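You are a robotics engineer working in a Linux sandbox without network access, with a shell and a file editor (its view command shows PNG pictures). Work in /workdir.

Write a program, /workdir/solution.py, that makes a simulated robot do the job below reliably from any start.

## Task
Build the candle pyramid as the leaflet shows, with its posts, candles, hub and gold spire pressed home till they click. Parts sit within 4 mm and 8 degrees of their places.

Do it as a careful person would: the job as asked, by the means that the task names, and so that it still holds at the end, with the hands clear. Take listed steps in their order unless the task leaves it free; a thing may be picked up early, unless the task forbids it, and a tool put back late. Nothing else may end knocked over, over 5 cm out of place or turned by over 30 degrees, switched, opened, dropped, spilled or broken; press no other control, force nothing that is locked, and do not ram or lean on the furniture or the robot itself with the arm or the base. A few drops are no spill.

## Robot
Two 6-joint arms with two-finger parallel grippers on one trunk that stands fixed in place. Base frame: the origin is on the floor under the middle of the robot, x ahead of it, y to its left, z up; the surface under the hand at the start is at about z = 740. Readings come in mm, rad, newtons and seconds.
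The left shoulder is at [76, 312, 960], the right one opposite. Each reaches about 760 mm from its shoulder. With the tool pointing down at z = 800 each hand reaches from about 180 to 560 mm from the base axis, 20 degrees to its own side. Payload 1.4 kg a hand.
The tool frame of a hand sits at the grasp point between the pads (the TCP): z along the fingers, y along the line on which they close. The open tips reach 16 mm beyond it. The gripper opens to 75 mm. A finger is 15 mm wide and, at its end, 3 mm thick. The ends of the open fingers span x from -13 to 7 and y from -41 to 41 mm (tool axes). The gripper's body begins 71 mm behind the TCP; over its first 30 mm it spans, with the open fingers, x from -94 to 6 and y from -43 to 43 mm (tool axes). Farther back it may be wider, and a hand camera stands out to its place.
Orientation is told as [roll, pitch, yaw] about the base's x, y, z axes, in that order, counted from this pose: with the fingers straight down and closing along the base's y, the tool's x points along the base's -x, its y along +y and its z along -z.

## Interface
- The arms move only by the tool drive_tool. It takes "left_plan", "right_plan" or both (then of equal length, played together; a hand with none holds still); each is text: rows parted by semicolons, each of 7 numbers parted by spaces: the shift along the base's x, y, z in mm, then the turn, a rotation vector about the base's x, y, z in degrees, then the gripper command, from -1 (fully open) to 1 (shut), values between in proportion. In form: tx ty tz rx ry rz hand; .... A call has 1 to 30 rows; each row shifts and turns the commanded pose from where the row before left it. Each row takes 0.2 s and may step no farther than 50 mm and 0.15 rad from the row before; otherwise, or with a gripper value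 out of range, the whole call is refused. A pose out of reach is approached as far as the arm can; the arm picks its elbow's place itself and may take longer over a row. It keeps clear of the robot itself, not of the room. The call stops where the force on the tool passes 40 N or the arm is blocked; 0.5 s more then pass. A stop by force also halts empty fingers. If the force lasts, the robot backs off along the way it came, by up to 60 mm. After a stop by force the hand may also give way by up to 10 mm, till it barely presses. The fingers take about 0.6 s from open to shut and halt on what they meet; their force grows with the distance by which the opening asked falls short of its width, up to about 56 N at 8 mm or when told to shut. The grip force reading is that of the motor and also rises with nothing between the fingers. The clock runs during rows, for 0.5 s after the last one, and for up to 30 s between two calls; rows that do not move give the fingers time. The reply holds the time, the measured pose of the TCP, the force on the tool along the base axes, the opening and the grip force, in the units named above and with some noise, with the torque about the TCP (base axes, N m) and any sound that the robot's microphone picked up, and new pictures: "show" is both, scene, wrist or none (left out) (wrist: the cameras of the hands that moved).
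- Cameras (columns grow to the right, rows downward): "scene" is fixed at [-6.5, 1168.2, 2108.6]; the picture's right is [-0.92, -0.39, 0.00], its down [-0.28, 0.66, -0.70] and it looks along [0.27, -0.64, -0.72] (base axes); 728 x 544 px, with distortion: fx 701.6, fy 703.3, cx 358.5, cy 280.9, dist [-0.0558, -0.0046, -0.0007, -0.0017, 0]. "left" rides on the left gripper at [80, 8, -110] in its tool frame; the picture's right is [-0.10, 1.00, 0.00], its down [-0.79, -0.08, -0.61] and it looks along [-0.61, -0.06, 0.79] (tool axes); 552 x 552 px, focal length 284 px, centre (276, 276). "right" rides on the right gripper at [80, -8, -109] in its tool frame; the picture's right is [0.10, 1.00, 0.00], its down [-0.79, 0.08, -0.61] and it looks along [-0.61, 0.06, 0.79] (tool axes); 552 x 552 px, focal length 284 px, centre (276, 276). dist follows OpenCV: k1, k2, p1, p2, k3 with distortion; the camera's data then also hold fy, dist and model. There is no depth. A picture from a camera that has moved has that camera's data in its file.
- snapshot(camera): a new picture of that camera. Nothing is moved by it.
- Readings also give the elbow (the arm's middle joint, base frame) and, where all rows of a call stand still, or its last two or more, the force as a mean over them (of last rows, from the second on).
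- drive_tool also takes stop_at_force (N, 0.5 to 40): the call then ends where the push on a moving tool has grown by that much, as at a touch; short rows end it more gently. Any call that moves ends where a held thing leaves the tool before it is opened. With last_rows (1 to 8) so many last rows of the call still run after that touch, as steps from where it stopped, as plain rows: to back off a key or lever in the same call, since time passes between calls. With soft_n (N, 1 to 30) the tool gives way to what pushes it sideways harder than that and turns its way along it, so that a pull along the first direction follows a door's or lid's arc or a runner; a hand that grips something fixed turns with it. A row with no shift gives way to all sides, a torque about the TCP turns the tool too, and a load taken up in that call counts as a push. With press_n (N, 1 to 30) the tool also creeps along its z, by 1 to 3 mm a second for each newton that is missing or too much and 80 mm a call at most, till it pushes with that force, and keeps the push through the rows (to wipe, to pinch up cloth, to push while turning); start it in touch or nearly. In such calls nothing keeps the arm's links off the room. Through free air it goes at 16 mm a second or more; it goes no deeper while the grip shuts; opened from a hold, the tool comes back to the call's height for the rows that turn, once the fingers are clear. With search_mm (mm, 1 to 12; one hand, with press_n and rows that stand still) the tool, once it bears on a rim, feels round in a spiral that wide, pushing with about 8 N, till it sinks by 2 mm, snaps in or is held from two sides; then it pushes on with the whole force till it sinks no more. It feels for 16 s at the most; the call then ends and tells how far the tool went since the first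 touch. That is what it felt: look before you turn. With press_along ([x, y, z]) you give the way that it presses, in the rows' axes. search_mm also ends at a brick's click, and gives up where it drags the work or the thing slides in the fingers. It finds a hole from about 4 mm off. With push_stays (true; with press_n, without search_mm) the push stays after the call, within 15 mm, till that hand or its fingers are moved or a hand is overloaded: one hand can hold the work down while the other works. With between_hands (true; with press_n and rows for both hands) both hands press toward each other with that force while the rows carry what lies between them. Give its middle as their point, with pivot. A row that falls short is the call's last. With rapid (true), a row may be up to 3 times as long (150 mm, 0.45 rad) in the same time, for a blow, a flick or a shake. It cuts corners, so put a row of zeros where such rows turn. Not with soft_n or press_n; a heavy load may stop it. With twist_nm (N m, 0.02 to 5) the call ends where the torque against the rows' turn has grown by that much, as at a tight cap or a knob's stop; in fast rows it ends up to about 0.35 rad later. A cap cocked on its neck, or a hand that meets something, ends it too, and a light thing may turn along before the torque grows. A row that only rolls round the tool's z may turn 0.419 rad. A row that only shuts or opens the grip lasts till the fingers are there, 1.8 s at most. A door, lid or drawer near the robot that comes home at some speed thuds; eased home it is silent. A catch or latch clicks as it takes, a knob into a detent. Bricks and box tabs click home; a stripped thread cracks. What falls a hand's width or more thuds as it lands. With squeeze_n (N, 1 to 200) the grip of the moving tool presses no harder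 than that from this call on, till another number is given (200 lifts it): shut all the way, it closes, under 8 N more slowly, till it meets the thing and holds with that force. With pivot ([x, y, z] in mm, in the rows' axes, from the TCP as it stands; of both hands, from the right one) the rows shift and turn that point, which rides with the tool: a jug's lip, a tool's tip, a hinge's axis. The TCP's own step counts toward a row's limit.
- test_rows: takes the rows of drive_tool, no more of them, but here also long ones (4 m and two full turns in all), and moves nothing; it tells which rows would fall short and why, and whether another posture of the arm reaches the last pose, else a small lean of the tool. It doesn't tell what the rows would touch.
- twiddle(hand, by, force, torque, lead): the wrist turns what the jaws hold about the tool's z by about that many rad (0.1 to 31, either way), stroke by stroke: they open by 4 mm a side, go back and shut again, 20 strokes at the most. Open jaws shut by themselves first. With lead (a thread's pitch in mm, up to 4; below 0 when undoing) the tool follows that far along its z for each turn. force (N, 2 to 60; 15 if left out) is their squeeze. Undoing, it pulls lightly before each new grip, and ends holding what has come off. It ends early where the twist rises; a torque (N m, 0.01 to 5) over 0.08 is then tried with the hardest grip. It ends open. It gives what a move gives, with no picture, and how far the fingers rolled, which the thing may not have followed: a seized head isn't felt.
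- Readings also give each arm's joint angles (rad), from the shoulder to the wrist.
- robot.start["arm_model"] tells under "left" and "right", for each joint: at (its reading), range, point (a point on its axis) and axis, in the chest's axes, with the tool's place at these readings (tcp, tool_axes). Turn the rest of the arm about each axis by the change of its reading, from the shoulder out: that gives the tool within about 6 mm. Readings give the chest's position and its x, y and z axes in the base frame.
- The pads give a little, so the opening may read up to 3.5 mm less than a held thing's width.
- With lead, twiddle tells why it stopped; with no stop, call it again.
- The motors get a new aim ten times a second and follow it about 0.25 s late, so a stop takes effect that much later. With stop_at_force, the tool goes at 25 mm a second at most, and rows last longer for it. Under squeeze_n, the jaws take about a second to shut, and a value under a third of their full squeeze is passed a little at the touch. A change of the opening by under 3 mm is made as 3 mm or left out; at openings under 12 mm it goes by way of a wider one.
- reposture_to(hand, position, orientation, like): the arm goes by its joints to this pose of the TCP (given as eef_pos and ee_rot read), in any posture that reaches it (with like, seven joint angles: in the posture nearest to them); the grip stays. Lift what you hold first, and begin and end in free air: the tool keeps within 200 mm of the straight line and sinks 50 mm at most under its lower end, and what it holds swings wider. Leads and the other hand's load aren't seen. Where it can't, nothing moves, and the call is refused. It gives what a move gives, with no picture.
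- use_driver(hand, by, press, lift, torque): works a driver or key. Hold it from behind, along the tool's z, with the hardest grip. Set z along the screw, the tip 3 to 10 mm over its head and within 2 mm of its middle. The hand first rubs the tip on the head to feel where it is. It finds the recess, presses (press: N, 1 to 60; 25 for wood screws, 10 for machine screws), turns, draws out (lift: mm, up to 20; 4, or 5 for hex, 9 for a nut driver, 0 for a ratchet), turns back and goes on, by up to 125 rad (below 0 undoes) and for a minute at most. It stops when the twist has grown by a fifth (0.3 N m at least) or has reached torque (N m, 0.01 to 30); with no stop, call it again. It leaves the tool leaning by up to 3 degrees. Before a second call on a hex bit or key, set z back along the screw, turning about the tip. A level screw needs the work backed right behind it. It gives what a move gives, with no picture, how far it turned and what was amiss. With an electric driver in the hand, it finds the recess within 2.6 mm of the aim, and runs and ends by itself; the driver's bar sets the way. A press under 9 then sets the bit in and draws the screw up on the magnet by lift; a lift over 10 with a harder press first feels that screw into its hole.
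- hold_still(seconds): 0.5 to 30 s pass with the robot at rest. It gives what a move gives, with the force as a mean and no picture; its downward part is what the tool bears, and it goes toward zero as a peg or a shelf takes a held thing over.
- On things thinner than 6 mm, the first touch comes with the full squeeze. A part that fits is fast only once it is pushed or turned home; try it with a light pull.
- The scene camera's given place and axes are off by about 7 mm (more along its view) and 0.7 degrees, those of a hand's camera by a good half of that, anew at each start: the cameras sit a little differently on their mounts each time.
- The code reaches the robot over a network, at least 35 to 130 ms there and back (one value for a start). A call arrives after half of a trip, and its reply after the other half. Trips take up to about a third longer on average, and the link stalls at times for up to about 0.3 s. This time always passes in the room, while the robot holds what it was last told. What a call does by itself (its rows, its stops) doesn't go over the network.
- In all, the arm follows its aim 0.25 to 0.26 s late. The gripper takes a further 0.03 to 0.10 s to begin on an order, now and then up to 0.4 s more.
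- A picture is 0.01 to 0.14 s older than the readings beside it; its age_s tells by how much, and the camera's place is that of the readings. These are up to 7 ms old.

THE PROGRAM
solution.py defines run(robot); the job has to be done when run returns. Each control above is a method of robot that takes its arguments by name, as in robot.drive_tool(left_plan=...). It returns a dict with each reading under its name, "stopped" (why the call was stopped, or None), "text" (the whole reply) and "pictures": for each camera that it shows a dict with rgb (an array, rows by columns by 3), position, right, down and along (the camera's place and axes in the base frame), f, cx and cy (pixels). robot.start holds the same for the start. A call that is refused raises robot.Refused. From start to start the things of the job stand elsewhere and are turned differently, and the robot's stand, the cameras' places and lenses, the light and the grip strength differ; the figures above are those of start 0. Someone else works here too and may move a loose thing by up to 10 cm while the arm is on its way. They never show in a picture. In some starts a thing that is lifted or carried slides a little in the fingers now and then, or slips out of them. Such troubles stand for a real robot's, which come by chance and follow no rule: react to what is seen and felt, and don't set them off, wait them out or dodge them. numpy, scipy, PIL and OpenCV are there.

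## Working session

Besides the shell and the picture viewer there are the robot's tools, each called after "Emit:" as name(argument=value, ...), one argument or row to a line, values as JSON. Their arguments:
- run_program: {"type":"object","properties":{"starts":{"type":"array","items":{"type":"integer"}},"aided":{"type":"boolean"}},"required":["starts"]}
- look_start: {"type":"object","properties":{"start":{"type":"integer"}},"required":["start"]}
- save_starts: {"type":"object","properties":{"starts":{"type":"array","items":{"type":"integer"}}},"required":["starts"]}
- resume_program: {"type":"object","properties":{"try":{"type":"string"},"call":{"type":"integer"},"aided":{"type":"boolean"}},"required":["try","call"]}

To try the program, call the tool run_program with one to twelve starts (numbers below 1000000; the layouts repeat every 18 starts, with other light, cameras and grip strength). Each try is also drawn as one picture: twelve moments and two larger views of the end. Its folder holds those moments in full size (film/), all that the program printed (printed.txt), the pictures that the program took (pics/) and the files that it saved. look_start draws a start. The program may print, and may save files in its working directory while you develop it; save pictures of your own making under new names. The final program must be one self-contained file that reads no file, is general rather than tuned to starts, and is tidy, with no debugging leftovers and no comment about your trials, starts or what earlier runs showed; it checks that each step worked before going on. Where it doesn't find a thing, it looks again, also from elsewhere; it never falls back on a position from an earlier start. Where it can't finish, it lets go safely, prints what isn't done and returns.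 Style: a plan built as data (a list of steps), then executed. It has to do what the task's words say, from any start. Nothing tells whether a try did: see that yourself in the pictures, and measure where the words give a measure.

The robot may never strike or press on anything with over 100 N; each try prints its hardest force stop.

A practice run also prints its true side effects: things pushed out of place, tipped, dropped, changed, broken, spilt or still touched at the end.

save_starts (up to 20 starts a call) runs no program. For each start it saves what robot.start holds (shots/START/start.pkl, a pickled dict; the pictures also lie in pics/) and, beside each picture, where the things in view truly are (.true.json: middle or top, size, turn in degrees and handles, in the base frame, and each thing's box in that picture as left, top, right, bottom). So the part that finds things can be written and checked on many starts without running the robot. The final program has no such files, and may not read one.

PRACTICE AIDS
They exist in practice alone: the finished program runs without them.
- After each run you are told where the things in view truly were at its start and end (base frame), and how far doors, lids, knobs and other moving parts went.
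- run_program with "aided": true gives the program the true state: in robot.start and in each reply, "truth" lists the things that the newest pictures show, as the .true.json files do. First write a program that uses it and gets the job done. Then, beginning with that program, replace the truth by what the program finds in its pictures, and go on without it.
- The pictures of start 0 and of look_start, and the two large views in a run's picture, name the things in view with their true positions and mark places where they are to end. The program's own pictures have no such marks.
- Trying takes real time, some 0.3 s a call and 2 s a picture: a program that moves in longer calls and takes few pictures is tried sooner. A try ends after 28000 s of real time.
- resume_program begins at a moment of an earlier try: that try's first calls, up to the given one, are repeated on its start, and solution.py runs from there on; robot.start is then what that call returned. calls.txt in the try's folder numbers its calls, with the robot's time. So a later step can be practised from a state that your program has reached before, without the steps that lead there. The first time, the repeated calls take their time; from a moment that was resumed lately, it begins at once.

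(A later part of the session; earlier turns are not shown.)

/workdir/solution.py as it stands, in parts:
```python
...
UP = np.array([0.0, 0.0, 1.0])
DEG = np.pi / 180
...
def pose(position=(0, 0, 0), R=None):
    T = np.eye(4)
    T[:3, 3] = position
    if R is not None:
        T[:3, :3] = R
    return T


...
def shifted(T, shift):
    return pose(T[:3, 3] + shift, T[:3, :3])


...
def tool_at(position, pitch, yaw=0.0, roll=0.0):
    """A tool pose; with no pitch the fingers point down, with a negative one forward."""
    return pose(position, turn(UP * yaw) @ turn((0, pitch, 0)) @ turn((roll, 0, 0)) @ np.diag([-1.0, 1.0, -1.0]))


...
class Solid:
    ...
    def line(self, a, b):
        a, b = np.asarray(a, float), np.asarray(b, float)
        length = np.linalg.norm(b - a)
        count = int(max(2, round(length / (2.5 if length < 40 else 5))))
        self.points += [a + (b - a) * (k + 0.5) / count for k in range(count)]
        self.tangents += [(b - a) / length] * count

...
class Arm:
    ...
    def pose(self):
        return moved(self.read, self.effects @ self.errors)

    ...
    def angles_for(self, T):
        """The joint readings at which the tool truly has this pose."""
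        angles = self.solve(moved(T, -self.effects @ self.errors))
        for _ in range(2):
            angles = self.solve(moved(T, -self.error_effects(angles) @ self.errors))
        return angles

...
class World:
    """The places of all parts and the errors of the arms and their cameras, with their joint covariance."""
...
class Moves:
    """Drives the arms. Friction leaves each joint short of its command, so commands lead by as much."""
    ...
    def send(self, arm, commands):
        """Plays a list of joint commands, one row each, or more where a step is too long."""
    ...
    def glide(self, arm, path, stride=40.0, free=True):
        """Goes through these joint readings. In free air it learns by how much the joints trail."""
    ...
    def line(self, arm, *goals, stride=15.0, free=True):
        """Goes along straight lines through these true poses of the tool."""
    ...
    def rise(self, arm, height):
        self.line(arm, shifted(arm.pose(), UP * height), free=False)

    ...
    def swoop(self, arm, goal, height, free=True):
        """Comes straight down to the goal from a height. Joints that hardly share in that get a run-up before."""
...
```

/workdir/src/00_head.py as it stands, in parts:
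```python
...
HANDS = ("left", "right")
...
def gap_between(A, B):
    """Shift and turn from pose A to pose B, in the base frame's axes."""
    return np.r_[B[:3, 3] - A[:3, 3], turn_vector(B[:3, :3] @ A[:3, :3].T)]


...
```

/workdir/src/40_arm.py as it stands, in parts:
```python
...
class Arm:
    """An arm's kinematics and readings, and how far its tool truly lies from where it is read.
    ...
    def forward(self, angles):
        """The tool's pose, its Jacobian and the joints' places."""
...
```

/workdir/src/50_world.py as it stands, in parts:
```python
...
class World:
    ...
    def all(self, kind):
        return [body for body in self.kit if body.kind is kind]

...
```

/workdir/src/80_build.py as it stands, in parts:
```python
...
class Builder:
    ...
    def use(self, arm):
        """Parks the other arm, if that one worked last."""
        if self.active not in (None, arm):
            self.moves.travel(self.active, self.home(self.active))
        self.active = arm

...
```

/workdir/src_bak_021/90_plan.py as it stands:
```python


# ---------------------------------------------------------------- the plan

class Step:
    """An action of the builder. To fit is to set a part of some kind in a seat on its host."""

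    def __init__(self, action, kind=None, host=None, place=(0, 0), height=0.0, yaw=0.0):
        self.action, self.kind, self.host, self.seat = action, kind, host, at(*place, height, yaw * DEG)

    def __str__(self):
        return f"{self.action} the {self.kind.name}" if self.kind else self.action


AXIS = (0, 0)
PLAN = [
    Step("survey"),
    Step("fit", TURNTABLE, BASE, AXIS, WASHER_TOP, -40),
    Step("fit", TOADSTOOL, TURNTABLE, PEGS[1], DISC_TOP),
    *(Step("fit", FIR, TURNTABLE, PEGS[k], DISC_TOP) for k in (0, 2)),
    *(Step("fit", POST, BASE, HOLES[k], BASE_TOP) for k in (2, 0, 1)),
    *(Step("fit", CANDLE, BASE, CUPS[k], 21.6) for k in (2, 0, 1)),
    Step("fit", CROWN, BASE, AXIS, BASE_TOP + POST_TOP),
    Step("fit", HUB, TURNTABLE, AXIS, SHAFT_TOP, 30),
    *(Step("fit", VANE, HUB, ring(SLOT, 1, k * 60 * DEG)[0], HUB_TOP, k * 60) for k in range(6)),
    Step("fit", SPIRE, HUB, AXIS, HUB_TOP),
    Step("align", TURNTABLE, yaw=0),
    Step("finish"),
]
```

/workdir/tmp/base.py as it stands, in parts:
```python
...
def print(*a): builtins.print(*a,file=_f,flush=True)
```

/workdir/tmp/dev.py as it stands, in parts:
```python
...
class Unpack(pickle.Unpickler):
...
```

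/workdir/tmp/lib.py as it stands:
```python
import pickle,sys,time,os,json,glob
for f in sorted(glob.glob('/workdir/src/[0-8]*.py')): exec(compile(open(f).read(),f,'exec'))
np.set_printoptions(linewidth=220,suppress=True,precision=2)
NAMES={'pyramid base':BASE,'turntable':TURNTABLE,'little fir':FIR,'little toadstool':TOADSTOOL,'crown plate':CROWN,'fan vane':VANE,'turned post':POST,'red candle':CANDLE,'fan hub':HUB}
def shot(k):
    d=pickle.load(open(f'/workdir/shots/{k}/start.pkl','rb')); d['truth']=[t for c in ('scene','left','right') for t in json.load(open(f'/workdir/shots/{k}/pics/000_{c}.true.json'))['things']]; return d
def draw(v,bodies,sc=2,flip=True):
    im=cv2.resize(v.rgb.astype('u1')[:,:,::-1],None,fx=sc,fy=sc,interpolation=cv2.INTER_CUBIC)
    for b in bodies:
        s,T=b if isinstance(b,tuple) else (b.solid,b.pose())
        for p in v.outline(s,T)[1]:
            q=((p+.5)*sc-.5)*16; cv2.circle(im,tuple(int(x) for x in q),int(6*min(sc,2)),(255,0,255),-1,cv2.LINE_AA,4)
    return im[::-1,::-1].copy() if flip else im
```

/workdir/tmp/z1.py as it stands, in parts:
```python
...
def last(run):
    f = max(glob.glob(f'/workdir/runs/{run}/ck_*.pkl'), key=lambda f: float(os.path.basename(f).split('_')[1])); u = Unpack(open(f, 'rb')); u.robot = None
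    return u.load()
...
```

Emit:
run_program(
  starts=[104,102,110,101],
)

```text
start 104: the program ran to its end; ended at 693 s after 356 calls; force stops 0; side effects: none; picture: runs/027_start104/film.png
truly, at the start (base frame, mm): pyramid base middle [460.0, -50.0, 772.0], turned -96.0 degrees; turntable middle [468.0, 133.0, 821.0], turned -105.0 degrees; little fir middle [302.0, 229.0, 767.0], turned -57.0 degrees; little fir middle [317.0, 145.0, 767.0], turned -114.0 degrees; little toadstool middle [373.0, 144.0, 760.0], turned -65.0 degrees; crown plate middle [564.0, -285.0, 745.0], turned -93.0 degrees; fan vane middle [416.0, -271.0, 766.0], turned -8.0 degrees; fan vane middle [410.0, -316.0, 766.0], turned -8.0 degrees; fan vane middle [403.0, -362.0, 766.0], turned -8.0 degrees; fan vane middle [397.0, -407.0, 766.0], turned -8.0 degrees; fan vane middle [390.0, -453.0, 766.0], turned -8.0 degrees; fan vane middle [384.0, -498.0, 766.0], turned -8.0 degrees; turned post middle [520.0, 361.0, 821.0], turned -89.0 degrees; red candle middle [460.0, 360.0, 781.0], turned -89.0 degrees; turned post middle [520.0, 306.0, 821.0], turned -89.0 degrees; red candle middle [460.0, 305.0, 781.0], turned -89.0 degrees
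truly, at the end (base frame, mm): pyramid base middle [460.0, -50.0, 772.0], turned -96.0 degrees; turntable middle [468.0, 133.0, 821.0], turned -105.0 degrees; little fir middle [302.0, 229.0, 767.0], turned -57.0 degrees; little fir middle [317.0, 145.0, 767.0], turned -114.0 degrees; little toadstool middle [373.0, 144.0, 760.0], turned -65.0 degrees; crown plate middle [564.0, -285.0, 745.0], turned -93.0 degrees; fan vane middle [416.0, -271.0, 766.0], turned -8.0 degrees; fan vane middle [410.0, -316.0, 766.0], turned -8.0 degrees; fan vane middle [403.0, -362.0, 766.0], turned -8.0 degrees; fan vane middle [397.0, -407.0, 766.0], turned -8.0 degrees; fan vane middle [390.0, -453.0, 766.0], turned -8.0 degrees; fan vane middle [384.0, -498.0, 766.0], turned -8.0 degrees; turned post middle [520.0, 361.0, 821.0], turned -89.0 degrees; red candle middle [460.0, 360.0, 781.0], turned -89.0 degrees; turned post middle [520.0, 306.0, 821.0], turned -89.0 degrees; red candle middle [460.0, 305.0, 781.0], turned -89.0 degrees

start 102: the program ran to its end; ended at 701 s after 356 calls; force stops 0; side effects: none; picture: runs/027_start102/film.png
truly, at the start (base frame, mm): pyramid base middle [507.0, -61.0, 772.0], turned -75.0 degrees; turntable middle [505.0, 143.0, 821.0], turned -79.0 degrees; little fir middle [306.0, 222.0, 767.0], turned -62.0 degrees; little fir middle [400.0, 108.0, 767.0], turned -107.0 degrees; little toadstool middle [287.0, 135.0, 760.0], turned -122.0 degrees; crown plate middle [555.0, -301.0, 745.0], turned -86.0 degrees; fan vane middle [401.0, -283.0, 766.0], turned -14.0 degrees; fan vane middle [389.0, -328.0, 766.0], turned -14.0 degrees; fan vane middle [377.0, -372.0, 766.0], turned -14.0 degrees; fan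 vane middle [366.0, -417.0, 766.0], turned -15.0 degrees; fan vane middle [354.0, -461.0, 766.0], turned -15.0 degrees; fan vane middle [343.0, -506.0, 766.0], turned -15.0 degrees; turned post middle [541.0, 360.0, 821.0], turned -83.0 degrees; red candle middle [481.0, 353.0, 781.0], turned -83.0 degrees; turned post middle [548.0, 305.0, 821.0], turned -83.0 degrees; red candle middle [488.0, 298.0, 781.0], turned -83.0 degrees
truly, at the end (base frame, mm): pyramid base middle [507.0, -61.0, 772.0], turned -75.0 degrees; turntable middle [505.0, 143.0, 821.0], turned -79.0 degrees; little fir middle [306.0, 222.0, 767.0], turned -62.0 degrees; little fir middle [400.0, 108.0, 767.0], turned -107.0 degrees; little toadstool middle [287.0, 135.0, 760.0], turned -122.0 degrees; crown plate middle [555.0, -301.0, 745.0], turned -86.0 degrees; fan vane middle [401.0, -283.0, 766.0], turned -14.0 degrees; fan vane middle [389.0, -328.0, 766.0], turned -14.0 degrees; fan vane middle [377.0, -372.0, 766.0], turned -14.0 degrees; fan vane middle [366.0, -417.0, 766.0], turned -15.0 degrees; fan vane middle [354.0, -461.0, 766.0], turned -15.0 degrees; fan vane middle [343.0, -506.0, 766.0], turned -15.0 degrees; turned post middle [541.0, 360.0, 821.0], turned -83.0 degrees; red candle middle [481.0, 353.0, 781.0], turned -83.0 degrees; turned post middle [548.0, 305.0, 821.0], turned -83.0 degrees; red candle middle [488.0, 298.0, 781.0], turned -83.0 degrees

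start 110: the program ran to its end; ended at 720 s after 356 calls; force stops 0; side effects: none; picture: runs/027_start110/film.png
truly, at the start (base frame, mm): pyramid base middle [492.0, -67.0, 772.0], turned -79.0 degrees; turntable middle [525.0, 136.0, 821.0], turned -64.0 degrees; little fir middle [456.0, 335.0, 767.0], turned -94.0 degrees; little fir middle [509.0, 276.0, 767.0], turned -64.0 degrees; little toadstool middle [306.0, 146.0, 760.0], turned -76.0 degrees; crown plate middle [546.0, -291.0, 745.0], turned -84.0 degrees; fan vane middle [402.0, -269.0, 766.0], turned -6.0 degrees; fan vane middle [398.0, -315.0, 766.0], turned -6.0 degrees; fan vane middle [393.0, -361.0, 766.0], turned -6.0 degrees; fan vane middle [388.0, -407.0, 766.0], turned -6.0 degrees; fan vane middle [384.0, -452.0, 766.0], turned -6.0 degrees; fan vane middle [379.0, -498.0, 766.0], turned -6.0 degrees; turned post middle [672.0, 350.0, 821.0], turned -115.0 degrees; red candle middle [617.0, 375.0, 781.0], turned -115.0 degrees; turned post middle [649.0, 300.0, 821.0], turned -115.0 degrees; red candle middle [594.0, 325.0, 781.0], turned -115.0 degrees
truly, at the end (base frame, mm): pyramid base middle [492.0, -67.0, 772.0], turned -79.0 degrees; turntable middle [525.0, 136.0, 821.0], turned -64.0 degrees; little fir middle [456.0, 335.0, 767.0], turned -94.0 degrees; little fir middle [509.0, 276.0, 767.0], turned -64.0 degrees; little toadstool middle [306.0, 146.0, 760.0], turned -76.0 degrees; crown plate middle [546.0, -291.0, 745.0], turned -84.0 degrees; fan vane middle [402.0, -269.0, 766.0], turned -6.0 degrees; fan vane middle [398.0, -315.0, 766.0], turned -6.0 degrees; fan vane middle [393.0, -361.0, 766.0], turned -6.0 degrees; fan vane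 middle [388.0, -407.0, 766.0], turned -6.0 degrees; fan vane middle [384.0, -452.0, 766.0], turned -6.0 degrees; fan vane middle [379.0, -498.0, 766.0], turned -6.0 degrees; turned post middle [672.0, 350.0, 821.0], turned -115.0 degrees; red candle middle [617.0, 375.0, 781.0], turned -115.0 degrees; turned post middle [649.0, 300.0, 821.0], turned -115.0 degrees; red candle middle [594.0, 325.0, 781.0], turned -115.0 degrees

start 101: the program ran to its end; ended at 701 s after 356 calls; force stops 0; side effects: none; picture: runs/027_start101/film.png
truly, at the start (base frame, mm): pyramid base middle [501.0, -37.0, 772.0], turned -82.0 degrees; turntable middle [469.0, 172.0, 821.0], turned -99.0 degrees; little fir middle [451.0, 360.0, 767.0], turned -120.0 degrees; little fir middle [463.0, 265.0, 767.0], turned -64.0 degrees; little toadstool middle [332.0, 141.0, 760.0], turned -57.0 degrees; crown plate middle [531.0, -282.0, 745.0], turned -95.0 degrees; fan vane middle [363.0, -258.0, 766.0], turned -10.0 degrees; fan vane middle [355.0, -303.0, 766.0], turned -10.0 degrees; fan vane middle [347.0, -349.0, 766.0], turned -10.0 degrees; fan vane middle [339.0, -394.0, 766.0], turned -10.0 degrees; fan vane middle [331.0, -439.0, 766.0], turned -10.0 degrees; fan vane middle [323.0, -484.0, 766.0], turned -10.0 degrees; turned post middle [634.0, 375.0, 821.0], turned -95.0 degrees; red candle middle [574.0, 380.0, 781.0], turned -95.0 degrees; turned post middle [629.0, 320.0, 821.0], turned -95.0 degrees; red candle middle [569.0, 325.0, 781.0], turned -95.0 degrees
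truly, at the end (base frame, mm): pyramid base middle [501.0, -37.0, 772.0], turned -82.0 degrees; turntable middle [469.0, 172.0, 821.0], turned -99.0 degrees; little fir middle [451.0, 360.0, 767.0], turned -120.0 degrees; little fir middle [463.0, 265.0, 767.0], turned -64.0 degrees; little toadstool middle [332.0, 141.0, 760.0], turned -57.0 degrees; crown plate middle [531.0, -282.0, 745.0], turned -95.0 degrees; fan vane middle [363.0, -258.0, 766.0], turned -10.0 degrees; fan vane middle [355.0, -303.0, 766.0], turned -10.0 degrees; fan vane middle [347.0, -349.0, 766.0], turned -10.0 degrees; fan vane middle [339.0, -394.0, 766.0], turned -10.0 degrees; fan vane middle [331.0, -439.0, 766.0], turned -10.0 degrees; fan vane middle [323.0, -484.0, 766.0], turned -10.0 degrees; turned post middle [634.0, 375.0, 821.0], turned -95.0 degrees; red candle middle [574.0, 380.0, 781.0], turned -95.0 degrees; turned post middle [629.0, 320.0, 821.0], turned -95.0 degrees; red candle middle [569.0, 325.0, 781.0], turned -95.0 degrees
```

```bash
cd /workdir; cat > tmp/tr1.py <<'EOF'
exec(open('/workdir/tmp/lib.py').read())
import matplotlib; matplotlib.use('Agg')
EOF
python -c "import matplotlib" ; cat > tmp/tr1.py <<'EOF'
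exec(open('/workdir/tmp/lib.py').read())
def load(n):
    data, model, st = pickle.load(open(f'/workdir/runs/027_start{n}/trail.pkl', 'rb'))
    arms = {h: Arm(h, st) for h in HANDS}
    rows = []
    for name, tag, (a0, c0), cmds, a1, F, trail in data:
        allc = np.vstack([c0, cmds]); d = np.diff(allc, axis=0); run = np.zeros(6)
        for w in d:
            mv = abs(w) > 1e-5; run = np.where(mv & (w * run < 0), 0, run) + w * mv
        rows.append(dict(arm=arms[name], name=name, tag=tag, a0=a0, a1=a1, c=cmds[-1], run=run, rest=a1 - cmds[-1], F=F, trail=trail, last=d[-2] if len(d) > 1 else d[-1]))
    return rows
if __name__ == '__main__':
  np.set_printoptions(precision=1)
  for n in (104, 102):
    rows = load(n)
    for r in [r for r in rows if r['name'] == 'right'][1:50]:
        print('%-6s' % r['tag'], 'q', np.round(r['a1'], 2)[[1, 2, 3]] * 100, ' '.join('%s%5.1f' % ('^' if u > 0.003 else 'v' if u < -0.003 else '.', x * 1e3) for u, x in zip(r['a1'] - r['a0'] if r['tag'] != 'swoop' else r['run'], r['rest'])), ' moved', (r['a1'] - r['a0']) * 1e3 if r['tag'] in ('rest', 'lower') else '')
    break
EOF
python tmp/tr1.py
```

```text
travel q [ 12. 160. 119.] ^ -2.8 ^  8.1 v  1.7 v  0.8 v 15.1 v  8.8  moved 
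rest   q [ 12. 160. 119.] . -2.6 .  7.8 .  2.1 .  0.7 . 15.1 .  9.0  moved [ 0.1 -0.3  0.4 -0.1  0.   0.1]
line   q [ 12. 171. 108.] . -2.4 . 10.5 ^-11.5 v  8.5 v  9.3 v  6.2  moved 
line   q [ 12. 177. 102.] .  3.9 .-11.6 ^ -4.3 v  9.7 ^ -3.9 .  5.9  moved 
swoop  q [ 13. 177. 102.] ^ -3.6 ^ -7.7 ^ -5.0 v  6.2 ^-10.2 ^ -8.3  moved 
swoop  q [ 13. 177. 102.] ^  0.4 ^ -4.4 ^ -7.3 v  9.9 ^ -4.6 ^ -2.1  moved 
lower  q [ 13. 178. 101.] .  0.8 . -3.2 ^ -9.2 v 11.9 . -4.5 . -1.7  moved [  0.4   1.2  14.9 -16.2   0.1   0.4]
rise   q [ 13. 161. 118.] . -0.3 . -6.5 v 12.7 ^-13.5 . -4.8 . -2.8  moved 
travel q [ 53. 115.  66.] ^ -3.2 ^ -5.2 v  3.9 v 16.1 ^-10.0 ^ -1.2  moved 
rest   q [ 53. 115.  66.] . -3.0 . -4.8 .  3.0 . 16.7 . -9.9 . -1.1  moved [ 0.2  0.3 -0.9  0.7  0.1  0.1]
line   q [ 52. 129.  53.] . -1.1 . 19.7 ^-14.1 v 17.9 ^ -7.5 .  8.8  moved 
line   q [ 52. 135.  46.] . -1.9 v 19.6 ^ -6.6 v 13.0 v  6.7 v  2.3  moved 
swoop  q [ 51. 135.  47.] ^ -2.8 ^ -7.2 ^ -9.1 v 13.2 ^ -8.6 ^ -7.0  moved 
swoop  q [ 52. 134.  47.] ^ -0.7 ^ -3.3 ^-17.6 v 21.9 ^ -3.0 ^ -2.6  moved 
lower  q [ 52. 136.  46.] . -1.0 . -3.4 ^-17.8 v 23.7 . -3.2 . -2.8  moved [ -0.3  -0.1  12.9 -12.9  -0.2  -0.2]
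rise   q [ 51. 118.  63.] . -2.7 .-13.1 v 21.9 ^-19.2 . -5.6 . -3.7  moved 
travel q [  6. 157. 125.] v 12.6 v 16.2 ^ -0.3 ^  3.7 v 15.2 ^ -2.1  moved 
rest   q [  6. 157. 125.] . 12.6 . 16.3 . -0.0 .  3.7 . 15.7 . -0.0  moved [ 0.1  0.1  0.3 -0.   0.5  2. ]
line   q [  5. 169. 114.] v  4.1 v 19.5 ^-10.1 v 11.9 v  7.4 v  6.9  moved 
line   q [  3. 176. 108.] ^  0.3 v 11.2 ^  0.6 v  7.4 ^ -5.8 .  5.6  moved 
swoop  q [  3. 176. 109.] ^ -2.0 ^ -8.0 ^ -7.8 v 13.4 ^ -6.2 ^ -0.9  moved 
swoop  q [  5. 175. 107.] ^ -2.7 ^ -4.3 ^ -1.1 v  3.1 ^-10.3 ^ -2.1  moved 
lower  q [  5. 177. 106.] . -3.3 . -5.0 ^ -3.2 v  9.4 .-11.5 . -2.4  moved [ -0.6  -0.7  20.4 -18.   -1.2  -0.3]
rise   q [  5. 159. 123.] . -4.1 ^-15.1 v 19.3 ^-15.3 .-10.1 . -1.6  moved 
travel q [ 23. 151.  96.] v  9.1 ^ -8.2 v 14.1 v  2.6 v 16.9 v 13.1  moved 
rest   q [ 23. 151.  96.] .  9.4 . -8.2 . 13.7 .  2.9 . 17.1 . 13.4  moved [ 0.3  0.  -0.4  0.3  0.1  0.3]
line   q [ 23. 164.  84.] v  7.4 . -6.8 ^ -2.1 v  2.0 v 13.5 v  9.3  moved 
line   q [ 24. 168.  79.] .  4.7 ^ -5.3 ^ -7.2 v  9.0 . 12.9 . -0.7  moved 
swoop  q [ 24. 168.  80.] ^ -1.4 ^  0.7 ^-11.7 v 15.4 ^ -5.6 ^ -1.9  moved 
swoop  q [ 23. 168.  79.] ^ -1.9 ^ -4.7 ^-12.9 v 14.9 ^ -4.6 ^ -3.1  moved 
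lower  q [ 23. 170.  77.] . -0.0 . -3.8 ^ -8.8 v 15.1 . -5.2 . -4.2  moved [  1.8   1.   18.8 -16.7  -0.6  -1.1]
rise   q [ 23. 153.  95.] . -0.3 v -4.5 v 15.6 ^-14.9 . -5.9 . -2.4  moved 
travel q [ 29. 142. 108.] v  4.9 ^  8.6 v -9.2 ^  4.6 ^ -9.4 ^ -6.1  moved 
rest   q [ 29. 143. 108.] .  4.6 .  8.7 . -8.9 .  4.3 . -9.5 . -6.3  moved [-0.3  0.   0.4 -0.3 -0.1 -0.3]
line   q [ 29. 156.  95.] ^  2.3 . -7.5 ^  0.3 v -1.5 ^ -6.0 ^  0.1  moved 
line   q [ 29. 160.  91.] .  8.5 ^ -6.6 ^ -4.1 v  7.9 . 13.1 v 10.7  moved 
swoop  q [ 29. 161.  91.] ^ -0.5 ^ -7.4 ^  2.2 v  2.3 ^ -8.5 ^ -1.6  moved 
swoop  q [ 29. 160.  92.] ^ -0.7 ^ -1.2 ^ -9.8 v 10.7 ^ -4.7 ^ -4.5  moved 
lower  q [ 29. 162.  90.] .  0.5 . -2.1 ^ -4.5 v 13.9 . -6.2 . -5.3  moved [  1.2  -0.9  18.3 -12.6  -1.6  -0.9]
rise   q [ 29. 144. 108.] .  0.8 . -0.9 v  5.1 ^-11.5 . -3.8 . -2.8  moved 
travel q [ 32. 137. 110.] ^ -2.5 ^ -7.8 v  5.3 ^ -6.9 ^-12.8 ^-11.3  moved 
rest   q [ 32. 137. 110.] . -2.2 . -7.6 .  4.7 . -6.5 .-12.7 .-11.1  moved [ 0.3  0.2 -0.6  0.5  0.1  0.2]
line   q [ 33. 149.  98.] . -0.3 . -1.8 ^-15.4 v 14.3 ^-11.0 ^ -5.9  moved 
line   q [ 33. 156.  92.] .  0.6 . 12.2 ^-10.9 v 15.6 ^ -7.2 . -3.1  moved 
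swoop  q [ 32. 156.  91.] ^ -1.9 ^-12.6 ^ -2.6 v  7.8 ^ -8.7 ^ -4.6  moved 
swoop  q [ 32. 156.  91.] ^  1.5 ^ -5.7 ^ -9.1 v  9.9 ^ -6.1 ^ -2.2  moved 
lower  q [ 32. 157.  90.] . -0.6 . -4.9 ^-14.3 v 17.5 . -6.1 . -2.3  moved [ -2.1   0.8  11.3 -12.1  -0.   -0.1]
rise   q [ 32. 140. 107.] .  2.1 . -7.6 v 16.8 ^-16.0 . -3.4 .  0.4  moved 
travel q [-15. 184.  77.] ^  9.7 v  6.3 ^  3.3 v 10.9 ^  3.2 ^  4.9  moved Traceback (most recent call last):
  File "<string>", line 1, in <module>
    import matplotlib
ModuleNotFoundError: No module named 'matplotlib'
```

```bash
cd /workdir; cat > tmp/tr2.py <<'EOF'
exec(open('/workdir/tmp/tr1.py').read().split("if __name__")[0])
for n in (104, 102, 110, 101):
  rows = load(n)
  for name in HANDS:
    R = [r for r in rows if r['name'] == name]
    for r in R:
        a = r['arm']; r['e'] = gap_between(a.forward(r['c'])[0], a.forward(r['a1'])[0]) * (1, 1, 1, 1e3, 1e3, 1e3)
    S = [r for r in R if r['tag'] == 'swoop']
    same = [(a, b) for a, b in zip(S[::2], S[1::2]) if (np.sign(a['run']) == np.sign(b['run'])).all()]
    D = np.array([b['e'] - a['e'] for a, b in same]); Q = np.array([b['rest'] - a['rest'] for a, b in same]) * 1e3
    print(n, name, len(same), 'cart mean', D.mean(0), 'sd', D.std(0), 'joint sd', Q.std(0))
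    if n == 104 and name == 'right':
        print(D); print(np.corrcoef(Q.T))
EOF
python tmp/tr2.py
```

```text
104 left 22 cart mean [ 0.02  0.27  0.15 -0.33  0.21  0.16] sd [0.72 0.82 1.37 2.42 2.58 2.42] joint sd [2.3  3.16 7.21 7.08 3.03 1.94]
104 right 22 cart mean [ 0.23  0.19  0.27 -0.92 -0.23 -0.1 ] sd [0.77 0.6  1.18 2.29 3.41 2.45] joint sd [1.86 3.33 5.04 5.58 2.9  2.85]
[[-0.67  0.28 -0.43 -6.2   3.06 -3.3 ]
 [-0.05  0.45  0.34 -1.91  1.19 -4.74]
 [ 0.96  0.45 -2.64  3.6   0.3   1.56]
 [ 0.51 -0.37  2.49 -1.46 -7.64  0.24]
 [ 1.09 -0.95  0.83 -4.28  2.37  1.17]
 [ 0.8   1.3  -0.78 -2.23  1.77  0.18]
 [ 0.2   1.33 -0.8   1.83  1.03  3.4 ]
 [ 1.06 -0.68  1.78  1.57 -4.47 -3.84]
 [ 0.09  0.66  0.37  1.08  2.72  1.84]
 [ 1.06 -0.89  0.68 -3.98  4.25 -0.48]
 [-0.45  0.67 -1.93  2.8   1.53  1.03]
 [-1.21  0.21 -0.71  0.43  5.49 -1.23]
 [-0.65  0.04  0.95 -3.15  0.88  0.92]
 [ 0.93  0.3  -0.34 -1.2  -6.38  0.84]
 [-0.75  0.15  0.84 -1.14 -2.24 -3.83]
 [-0.18  0.58  0.56 -1.87  0.71  0.13]
 [ 0.66  0.18  1.37 -1.78  2.84 -3.68]
 [ 1.37  0.66  0.15 -1.52 -3.52  1.66]
 [-0.72  0.03  0.16  0.13  0.26  1.12]
 [ 0.26 -0.54  0.32  0.46 -2.32  1.35]
 [-0.59  0.53  2.07 -0.98 -2.14  4.99]
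 [ 1.24 -0.12  0.62 -0.46 -4.71 -1.42]]
[[ 1.    0.01 -0.05  0.17  0.57  0.58]
 [ 0.01  1.   -0.47  0.14  0.05 -0.02]
 [-0.05 -0.47  1.   -0.84 -0.51  0.04]
 [ 0.17  0.14 -0.84  1.    0.53  0.11]
 [ 0.57  0.05 -0.51  0.53  1.    0.42]
 [ 0.58 -0.02  0.04  0.11  0.42  1.  ]]
102 left 22 cart mean [-0.12 -0.07  0.02  0.23 -0.7   0.03] sd [0.54 0.46 0.95 2.95 1.94 3.21] joint sd [2.08 2.79 4.8  5.41 4.37 3.29]
102 right 22 cart mean [-0.08 -0.02  0.26 -0.12 -0.36 -0.19] sd [0.68 0.62 0.74 1.94 3.91 2.58] joint sd [2.44 4.37 5.66 5.36 3.33 2.93]
110 left 22 cart mean [-0.12  0.02 -0.19  0.42 -0.28 -0.09] sd [0.53 0.42 1.43 2.78 2.94 2.55] joint sd [1.79 3.   3.33 4.52 3.29 2.88]
110 right 22 cart mean [-0.12  0.09  0.18  1.25 -0.46 -0.63] sd [0.4  0.58 0.83 2.74 3.19 2.44] joint sd [1.99 2.85 4.79 5.35 3.33 3.24]
101 left 22 cart mean [-0.09 -0.02  0.01 -0.69 -0.1   0.02] sd [0.56 0.35 0.92 3.55 3.46 2.3 ] joint sd [1.51 3.09 4.63 5.25 3.47 2.36]
101 right 22 cart mean [-0.01 -0.1   0.14 -0.88 -0.87 -0.76] sd [0.55 0.37 1.36 2.99 3.76 2.84] joint sd [2.15 3.2  4.1  4.56 3.94 2.32]
```

```bash
cd /workdir; cat > tmp/tr3.py <<'EOF'
exec(open('/workdir/tmp/tr1.py').read().split("if __name__")[0])
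np.set_printoptions(precision=1)
for n in (104, 102, 110, 101):
  rows = load(n)
  for name in HANDS:
    R = [r for r in rows if r['name'] == name and r['tag'] not in ('rest', 'home')]
    out = []
    for j in range(6):
        X, y = [], []
        for r in R:
            mv = r['a1'][j] - r['a0'][j]
            if r['tag'] == 'travel': continue
            d = np.sign(r['run'][j])
            if r['tag'] != 'swoop' and (abs(mv) < 0.008 or np.sign(mv) != d): continue
            X.append([1, -d]); y.append(r['rest'][j] * 1e3)
        X, y = np.array(X), np.array(y); c = np.linalg.lstsq(X, y, rcond=None)[0]
        out.append('%5.1f+-%4.1f (%.1f)' % (*c, (y - X @ c).std()))
    print(n, '%-5s' % name, ' '.join(out))
    E = {}
    for r in R:
        J = r['arm'].forward(r['a1'])[1]; lead = np.where(r['run'] > 0, r['trail'][1], r['trail'][0])
        if r['tag'] in ('swoop', 'rise', 'travel'):
            d = (r['rest'] - lead) * (r['run'] != 0) * ((abs(r['a1'] - r['a0']) > 0.008) | (r['tag'] == 'swoop'))
            E.setdefault(r['tag'], []).append(J[:3] @ d)
    print('      ', ' '.join('%s mean %s sd %s' % (k, np.mean(v, 0), np.std(v, 0)) for k, v in E.items()))
EOF
python tmp/tr3.py
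```

```text
104 left    3.2+- 4.6 (2.4)   3.1+- 9.6 (5.1)  14.7+-12.2 (7.8) -12.5+-11.3 (6.3)   2.5+- 6.3 (3.0)   4.3+- 8.7 (2.5)
       travel mean [-0.7  0.1 -0. ] sd [2.2 1.7 4.6] swoop mean [ 0.3 -0.1 -0.4] sd [0.8 0.8 1.4] rise mean [ 0.2 -0.1 -1. ] sd [1.3 0.5 3.4]
104 right   3.2+- 2.4 (2.9)   7.3+-10.3 (4.6)   2.0+-11.7 (5.4)  -1.3+-13.7 (5.0)   3.7+- 7.0 (4.2)  -1.9+- 1.9 (2.3)
       travel mean [-0.   0.1 -0.1] sd [1.3 1.3 2.8] swoop mean [ 0.2  0.  -0.1] sd [0.7 0.6 1.4] rise mean [-0.   0.1 -1.5] sd [0.9 0.3 1.7]
102 left   -1.0+- 1.0 (2.0)   2.0+-12.7 (4.4)  11.3+-11.5 (5.3)  -6.8+- 9.9 (4.8)  -2.0+- 7.5 (3.4)   1.2+- 4.6 (3.2)
       travel mean [-0.2  0.   0.2] sd [1.4 1.  2.6] swoop mean [-0.  -0.1  0. ] sd [0.5 0.4 1. ] rise mean [ 0.7  0.  -0. ] sd [1.  0.3 1.5]
102 right  -1.0+- 2.2 (2.3)   6.2+-10.3 (4.4)  11.4+-12.8 (6.6) -11.6+-12.8 (6.6)  -1.7+- 5.7 (2.6)  -3.8+- 4.1 (2.5)
       travel mean [-0.1  0.1  0.9] sd [1.2 1.  3.1] swoop mean [ 0.1 -0.1  0.1] sd [0.6 0.7 1.1] rise mean [ 0.7  0.1 -1.3] sd [0.7 0.3 1.4]
110 left   -3.1+- 3.1 (1.6)   6.4+-10.7 (4.1)   6.8+-12.1 (4.4)  -8.8+-13.1 (5.9)  -3.5+- 3.5 (3.3)  -4.2+- 3.6 (2.4)
       travel mean [-0.1  0.2 -0.1] sd [1.5 0.9 3.4] swoop mean [ 0.1 -0.   0.1] sd [0.5 0.5 1.2] rise mean [ 0.3  0.  -0.6] sd [0.5 0.2 1.1]
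110 right  -1.2+- 1.2 (2.4)   9.4+-11.9 (4.2)   3.7+-12.9 (3.8)  -7.8+-10.4 (5.0)  -0.8+- 3.9 (2.7)  -2.6+- 4.5 (3.0)
       travel mean [ 0.  -0.   0.3] sd [0.9 0.9 1.5] swoop mean [ 0.1  0.1 -0.1] sd [0.4 0.7 0.9] rise mean [-0.4  0.  -1.8] sd [0.8 0.2 1.4]
101 left   -3.1+- 0.6 (1.5)   5.2+-11.6 (3.5)   0.4+-10.9 (4.3)   2.6+-13.0 (5.0)  -2.0+- 5.2 (3.8)  -0.9+- 5.5 (2.4)
       travel mean [-0.1 -0.2  0.9] sd [1.  0.7 1.9] swoop mean [ 0.1  0.2 -0.1] sd [0.5 0.4 0.8] rise mean [-0.3  0.  -0.5] sd [0.4 0.1 1.3]
101 right  -2.3+- 2.3 (2.5)   4.4+-10.7 (3.5)   9.0+-12.9 (4.8)  -7.2+-10.9 (4.7)  -3.1+- 5.8 (3.5)  -3.1+- 3.1 (2.6)
       travel mean [-0.5 -0.1 -0.1] sd [1. 1. 2.] swoop mean [-0.  -0.1 -0.2] sd [0.4 0.5 1.1] rise mean [-0.9 -0.  -2.1] sd [0.5 0.4 1.3]
```

```bash
cd /workdir; cat tmp/ck.py; cat > tmp/tr4.py <<'EOF'
exec(open('/workdir/tmp/ck.py').read())
np.set_printoptions(precision=0)
for n in sys.argv[1:]:
  for f in sorted(glob.glob(f'/workdir/runs/026_start{n}/ck_*.pkl'), key=lambda f: float(os.path.basename(f).split('_')[1])):
    u = Unpack(open(f, 'rb')); u.robot = None; b, i, c = u.load(); a = b.active
    print(n, i, c, a.name[0], a.trail[0] * 1e3, a.trail[1] * 1e3, 'rest', (a.angles - a.command) * 1e3, gap_between(a.forward(a.command)[0], a.read) * (1, 1, 1, 1e3, 1e3, 1e3))
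EOF
python tmp/tr4.py 104 102; grep -h '!!' runs/026_start104/out.txt | grep -v "heard: snap$" | cut -c1-250
```

```text
exec(open('/workdir/tmp/lib.py').read()); exec(open('/workdir/src/90_plan.py').read())
_d = open('/workdir/tmp/dev.py').read(); exec(_d[_d.index('class Pack('):_d.index('def key(')])
def load(f):
    u = Unpack(open(f, 'rb')); u.robot = None; return u.load()[0]
104 1 20 l [ 1. 10. 12.  7.  8.  4.] [ -3.  -9.  -4. -10.  -6.  -6.] rest [ 1. -8. 10. -6.  5.  3.] [-1.  1.  0.  2. -6.  3.]
104 2 43 l [ 1. 15.  2. 17.  5.  5.] [ -5.  -6. -10.  -3.  -6.  -6.] rest [-3. 30.  3. -9. -2. -2.] [  2.   0. -15.  15.  19.  -0.]
104 3 67 l [-1. 15.  5. 15.  9.  6.] [ -3.  -4. -14. -12.  -5.  -6.] rest [-1. 27.  3. -7.  1.  0.] [ -2.   2. -13.  15.  18.   2.]
104 4 113 l [ 5. 19.  3. 11.  9. 12.] [ -4.  -7. -10.  -5.  -4.  -9.] rest [ -3.  23.  17. -25.   1.   2.] [ -1.   3. -14.  10.  13.   5.]
104 5 158 r [ 4. 12.  9. 16. 13. 12.] [ -5. -10.  -6. -13.  -8. -10.] rest [ -6.  11.  14. -12.  -4.  -3.] [-2. -4. -8. -6. 11. -1.]
104 6 170 r [ 4. 12. 12. 11. 13. 12.] [ -6. -13.  -4. -15. -13. -11.] rest [ -2.  22.   9. -13.  -1.  -1.] [  1.  -0. -12.  -8.  16.  -1.]
104 7 199 l [ 2. 19.  7. 18.  7.  6.] [ -7.  -9. -13. -10.  -9. -10.] rest [-2. 24. 14.  6. -1. -2.] [ -3.   5. -18.  35.  27.  -1.]
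104 8 228 l [-2. 19. 25. 11. 13. -2.] [  0. -20.  13.  -8.   8. -22.] rest [ -1.   8.  51. -17.  12. -12.] [ -4.   5. -21.  28.  23.   1.]
104 9 267 l [-3. 23. 25. 23. 13. -2.] [  3.  -4.  -2.  -8.  -8. -10.] rest [-1. 25. 17. -4.  1. -4.] [ -3.   3. -17.  26.  28.  -1.]
104 10 292 r [ 7. 15. 12. 21.  7. 12.] [-11.  10. -39. -16. -24. -24.] rest [-2. 10. 19. 11.  0. -3.] [ -8.  -3. -13. -13.  37.  -0.]
104 11 320 l [-6. 18. 28.  3. 11. -2.] [ -5.   1.  -4. -14.  -0. -12.] rest [ -4.  25.  38. -26.   4.  -6.] [ -5.   6. -23.  23.  28.   1.]
104 12 346 l [-8. 30. 28. -2. 11.  0.] [ -4.   7.   1. -14.  -7. -10.] rest [  1.  31.  25. -24.   4.  -3.] [ -3.   4. -20.  28.  19.  -1.]
104 13 386 r [-7. 14. 38. 16.  7. 12.] [-11. -10.   5. -15. -28.  -0.] rest [-10.  17.  24.  -6. -17.   4.] [ -2.  -4. -17.  -7.  37.  -5.]
104 14 425 r [ 2. 19. 38. 26. 25. 10.] [ -4.  -4.   2. -15.  -3.  -3.] rest [-4. 17. 29. -1.  4.  3.] [ -3.  -4. -17. -24.  38.  -8.]
104 15 462 r [-5. 13. 38. 22. 19.  8.] [ -3. -10.   9. -15.  -7.  -5.] rest [-0.  9. 35. -6.  9.  2.] [ -3.  -4. -17. -25.  30.  -7.]
104 16 510 r [-7.  5. 38. 22.  8.  3.] [ -3. -11.  12. -15.  -1.  -1.] rest [ -3.   5.  46. -11.   5.   1.] [ -4.  -5. -18. -23.  33.  -6.]
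104 17 551 r [-7.  5. 37. 21.  8.  7.] [ -3. -13.  14. -15.  -4.  -5.] rest [-3. -5. 30.  1.  1. -1.] [ -4.  -5.  -9. -15.  21.  -3.]
104 18 593 r [-8. -6. 37. 18.  7.  8.] [ -2. -17.  22. -15.  -4.  -1.] rest [ -4. -13.  50. -17.   2.   1.] [ -5.  -6. -11. -12.  18.  -7.]
104 19 635 r [ -1. -10.  37.  15.   9.   9.] [  2. -22.  26.  -8.   5.  -2.] rest [ 0. -0. 40. -7.  6.  2.] [ -5.  -4. -14. -20.  27.  -5.]
102 1 20 l [ 4. 13. 18.  9.  9.  8.] [ -8. -11.  -9. -15. -14.  -9.] rest [  3. -13.  20. -16.   9.   7.] [ -1.   1.  -0.   2. -11.   6.]
102 2 45 l [ 4. 17. 16. 11. 10.  8.] [ -5. -13.  -1.  -9. -11.  -9.] rest [-1. 22. 12. -7.  0. -1.] [ -0.   1. -16.  17.  21.   1.]
102 3 90 r [ 2. 18. 12.  7.  5.  5.] [ -5. -11.  -4. -14. -11. -11.] rest [-4. 24.  9. -9. -5. -3.] [ -3.  -3. -13. -12.  21.   1.]
102 4 126 l [-0. 15. 19.  3. 13.  5.] [ -4. -10.  -5. -14. -12.  -8.] rest [ -5.  24.  10. -15.  -3.  -4.] [ -0.   4. -14.  14.  14.   1.]
102 5 175 r [ 0. 18. 16. 14.  3.  3.] [ -7. -13.  -7. -14.  -8. -10.] rest [-5. 21.  5. -7. -6. -4.] [ -1.  -3. -10.  -8.  17.   2.]
102 6 187 r [ 0. 18. 12. 13.  3.  3.] [ -7. -12.  -8. -12. -11. -12.] rest [ -4.  16.  17. -14.  -6.  -6.] [  0.  -1. -12.  -6.  16.   4.]
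102 7 211 l [ 2. 12. 24.  4.  9.  2.] [ -6. -15.  -2. -14. -14. -10.] rest [ -6.  19.  21. -17.   2.  -3.] [  2.   4. -17.  21.  13.   5.]
102 8 238 l [ 0. 18. 20.  7.  6.  3.] [ -6. -12.  -6. -12.  -9.  -7.] rest [-1. 31. 20. -4.  8. -1.] [ -2.   3. -26.  26.  38.   6.]
102 9 264 l [-1. 18. 17. 14.  6. 11.] [ -0.  -3.  -4. -12.  -4.   7.] rest [ -2.  20.  33. -15.   1.   8.] [ -4.   4. -20.  20.  32.   9.]
102 10 291 r [-0. 17. 12. 27. -1.  3.] [ -9.  -4. -29. -11. -19. -17.] rest [ -7.  35. -10.  -7. -22.  -9.] [  1.  -1. -12.   9.  13.  13.]
102 11 319 l [-0. 16. 17. 11.  9. 13.] [ -3.  -5.  -2. -12.  -7.   7.] rest [-2. 29. 19. -3. -1.  9.] [ -6.   4. -22.  18.  43.   8.]
102 12 347 l [-1. 22. 17. 16.  9. 13.] [ -1.   2.  -9. -12.  -7.   9.] rest [-2. 32. 18. -7.  4. 12.] [ -3.   5. -22.  29.  31.  14.]
194  337  718     !! heard: snap / stopped in row 3 (left hand): the arm was blocked; the commanded pose is now the measured one
287  487 1060     !! heard: snap / stopped in row 3 (right hand): the arm was blocked; the commanded pose is now the measured one
581  963 2329     !! heard: pop
665 1109 2750     !! heard: pop
672 1122 2798     !! heard: pop
722 1207 3191        !! stopped in row 5 (right hand): the force on the tool passed its limit at 42 N (the readings are from after the stop); the commanded pose is now the measured one
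```

```bash
cd /workdir; cat > tmp/exp2.py <<'EOF'
import pickle, time
def run(robot):
    w = World(robot.start); rng = np.random.default_rng(1); data = []; last = {}
    class Spy:
        def drive_tool(s, **k):
            r = robot.drive_tool(**k); last['r'] = r; return r
    m = Moves(Spy(), w); send = m.send; tag = ['']
    def spy(arm, commands):
        before = arm.angles.copy(), arm.command.copy()
        try: send(arm, commands)
        finally: data.append((arm.name, tag[0], before, np.array(commands), arm.angles.copy(), last['r'], arm.trail.copy()))
    m.send = spy
    arm = w.arms['right']
    for p, pitch, az in (((480, -60, 980), 40, 30), ((380, -400, 930), 25, -10), ((420, -200, 950), 35, 40)):
        T = tool_at(p, -pitch * DEG, az * DEG)
        tag[0] = 'travel'; m.glide(arm, [arm.angles_for(shifted(T, UP * 45))])
        tag[0] = 'line'; m.line(arm, T)
        tag[0] = 'swoop'
        for _ in range(4): m.swoop(arm, shifted(T, np.r_[rng.normal(0, 1, 2), 0]), 11)
        tag[0] = 'rest'; m.send(arm, [arm.command] * 3)
        tag[0] = 'lower'
        for _ in range(4): m.line(arm, shifted(arm.pose(), -UP * 2), stride=2.4, free=False)
        tag[0] = 'rise'; m.rise(arm, 45)
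    pickle.dump((data, robot.start['arm_model'], {k: v for k, v in robot.start.items() if k != 'pictures'}), open('trail.pkl', 'wb'))
EOF
cat src/*.py tmp/exp2.py > solution.py; python -m py_compile solution.py; rm -rf __pycache__
```

```text
(no output)
```

Emit:
run_program(
  starts=[104,102],
)

```text
start 104: the program ran to its end; ended at 70 s after 36 calls; force stops 0; side effects: none; picture: runs/028_start104/film.png
truly, at the start (base frame, mm): pyramid base middle [460.0, -50.0, 772.0], turned -96.0 degrees; turntable middle [468.0, 133.0, 821.0], turned -105.0 degrees; little fir middle [302.0, 229.0, 767.0], turned -57.0 degrees; little fir middle [317.0, 145.0, 767.0], turned -114.0 degrees; little toadstool middle [373.0, 144.0, 760.0], turned -65.0 degrees; crown plate middle [564.0, -285.0, 745.0], turned -93.0 degrees; fan vane middle [416.0, -271.0, 766.0], turned -8.0 degrees; fan vane middle [410.0, -316.0, 766.0], turned -8.0 degrees; fan vane middle [403.0, -362.0, 766.0], turned -8.0 degrees; fan vane middle [397.0, -407.0, 766.0], turned -8.0 degrees; fan vane middle [390.0, -453.0, 766.0], turned -8.0 degrees; fan vane middle [384.0, -498.0, 766.0], turned -8.0 degrees; turned post middle [520.0, 361.0, 821.0], turned -89.0 degrees; red candle middle [460.0, 360.0, 781.0], turned -89.0 degrees; turned post middle [520.0, 306.0, 821.0], turned -89.0 degrees; red candle middle [460.0, 305.0, 781.0], turned -89.0 degrees
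truly, at the end (base frame, mm): pyramid base middle [460.0, -50.0, 772.0], turned -96.0 degrees; turntable middle [468.0, 133.0, 821.0], turned -105.0 degrees; little fir middle [302.0, 229.0, 767.0], turned -57.0 degrees; little fir middle [317.0, 145.0, 767.0], turned -114.0 degrees; little toadstool middle [373.0, 144.0, 760.0], turned -65.0 degrees; crown plate middle [564.0, -285.0, 745.0], turned -93.0 degrees; fan vane middle [416.0, -271.0, 766.0], turned -8.0 degrees; fan vane middle [410.0, -316.0, 766.0], turned -8.0 degrees; fan vane middle [403.0, -362.0, 766.0], turned -8.0 degrees; fan vane middle [397.0, -407.0, 766.0], turned -8.0 degrees; fan vane middle [390.0, -453.0, 766.0], turned -8.0 degrees; fan vane middle [384.0, -498.0, 766.0], turned -8.0 degrees; turned post middle [520.0, 361.0, 821.0], turned -89.0 degrees; red candle middle [460.0, 360.0, 781.0], turned -89.0 degrees; turned post middle [520.0, 306.0, 821.0], turned -89.0 degrees; red candle middle [460.0, 305.0, 781.0], turned -89.0 degrees

start 102: the program ran to its end; ended at 71 s after 36 calls; force stops 0; side effects: none; picture: runs/028_start102/film.png
truly, at the start (base frame, mm): pyramid base middle [507.0, -61.0, 772.0], turned -75.0 degrees; turntable middle [505.0, 143.0, 821.0], turned -79.0 degrees; little fir middle [306.0, 222.0, 767.0], turned -62.0 degrees; little fir middle [400.0, 108.0, 767.0], turned -107.0 degrees; little toadstool middle [287.0, 135.0, 760.0], turned -122.0 degrees; crown plate middle [555.0, -301.0, 745.0], turned -86.0 degrees; fan vane middle [401.0, -283.0, 766.0], turned -14.0 degrees; fan vane middle [389.0, -328.0, 766.0], turned -14.0 degrees; fan vane middle [377.0, -372.0, 766.0], turned -14.0 degrees; fan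 vane middle [366.0, -417.0, 766.0], turned -15.0 degrees; fan vane middle [354.0, -461.0, 766.0], turned -15.0 degrees; fan vane middle [343.0, -506.0, 766.0], turned -15.0 degrees; turned post middle [541.0, 360.0, 821.0], turned -83.0 degrees; red candle middle [481.0, 353.0, 781.0], turned -83.0 degrees; turned post middle [548.0, 305.0, 821.0], turned -83.0 degrees; red candle middle [488.0, 298.0, 781.0], turned -83.0 degrees
truly, at the end (base frame, mm): pyramid base middle [507.0, -61.0, 772.0], turned -75.0 degrees; turntable middle [505.0, 143.0, 821.0], turned -79.0 degrees; little fir middle [306.0, 222.0, 767.0], turned -62.0 degrees; little fir middle [400.0, 108.0, 767.0], turned -107.0 degrees; little toadstool middle [287.0, 135.0, 760.0], turned -122.0 degrees; crown plate middle [555.0, -301.0, 745.0], turned -86.0 degrees; fan vane middle [401.0, -283.0, 766.0], turned -14.0 degrees; fan vane middle [389.0, -328.0, 766.0], turned -14.0 degrees; fan vane middle [377.0, -372.0, 766.0], turned -14.0 degrees; turned post middle [541.0, 360.0, 821.0], turned -83.0 degrees; red candle middle [481.0, 353.0, 781.0], turned -83.0 degrees; turned post middle [548.0, 305.0, 821.0], turned -83.0 degrees; red candle middle [488.0, 298.0, 781.0], turned -83.0 degrees; turned post middle [554.0, 251.0, 821.0], turned -83.0 degrees; red candle middle [495.0, 244.0, 781.0], turned -83.0 degrees; fan hub middle [491.0, -475.0, 756.0], turned -69.0 degrees
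```

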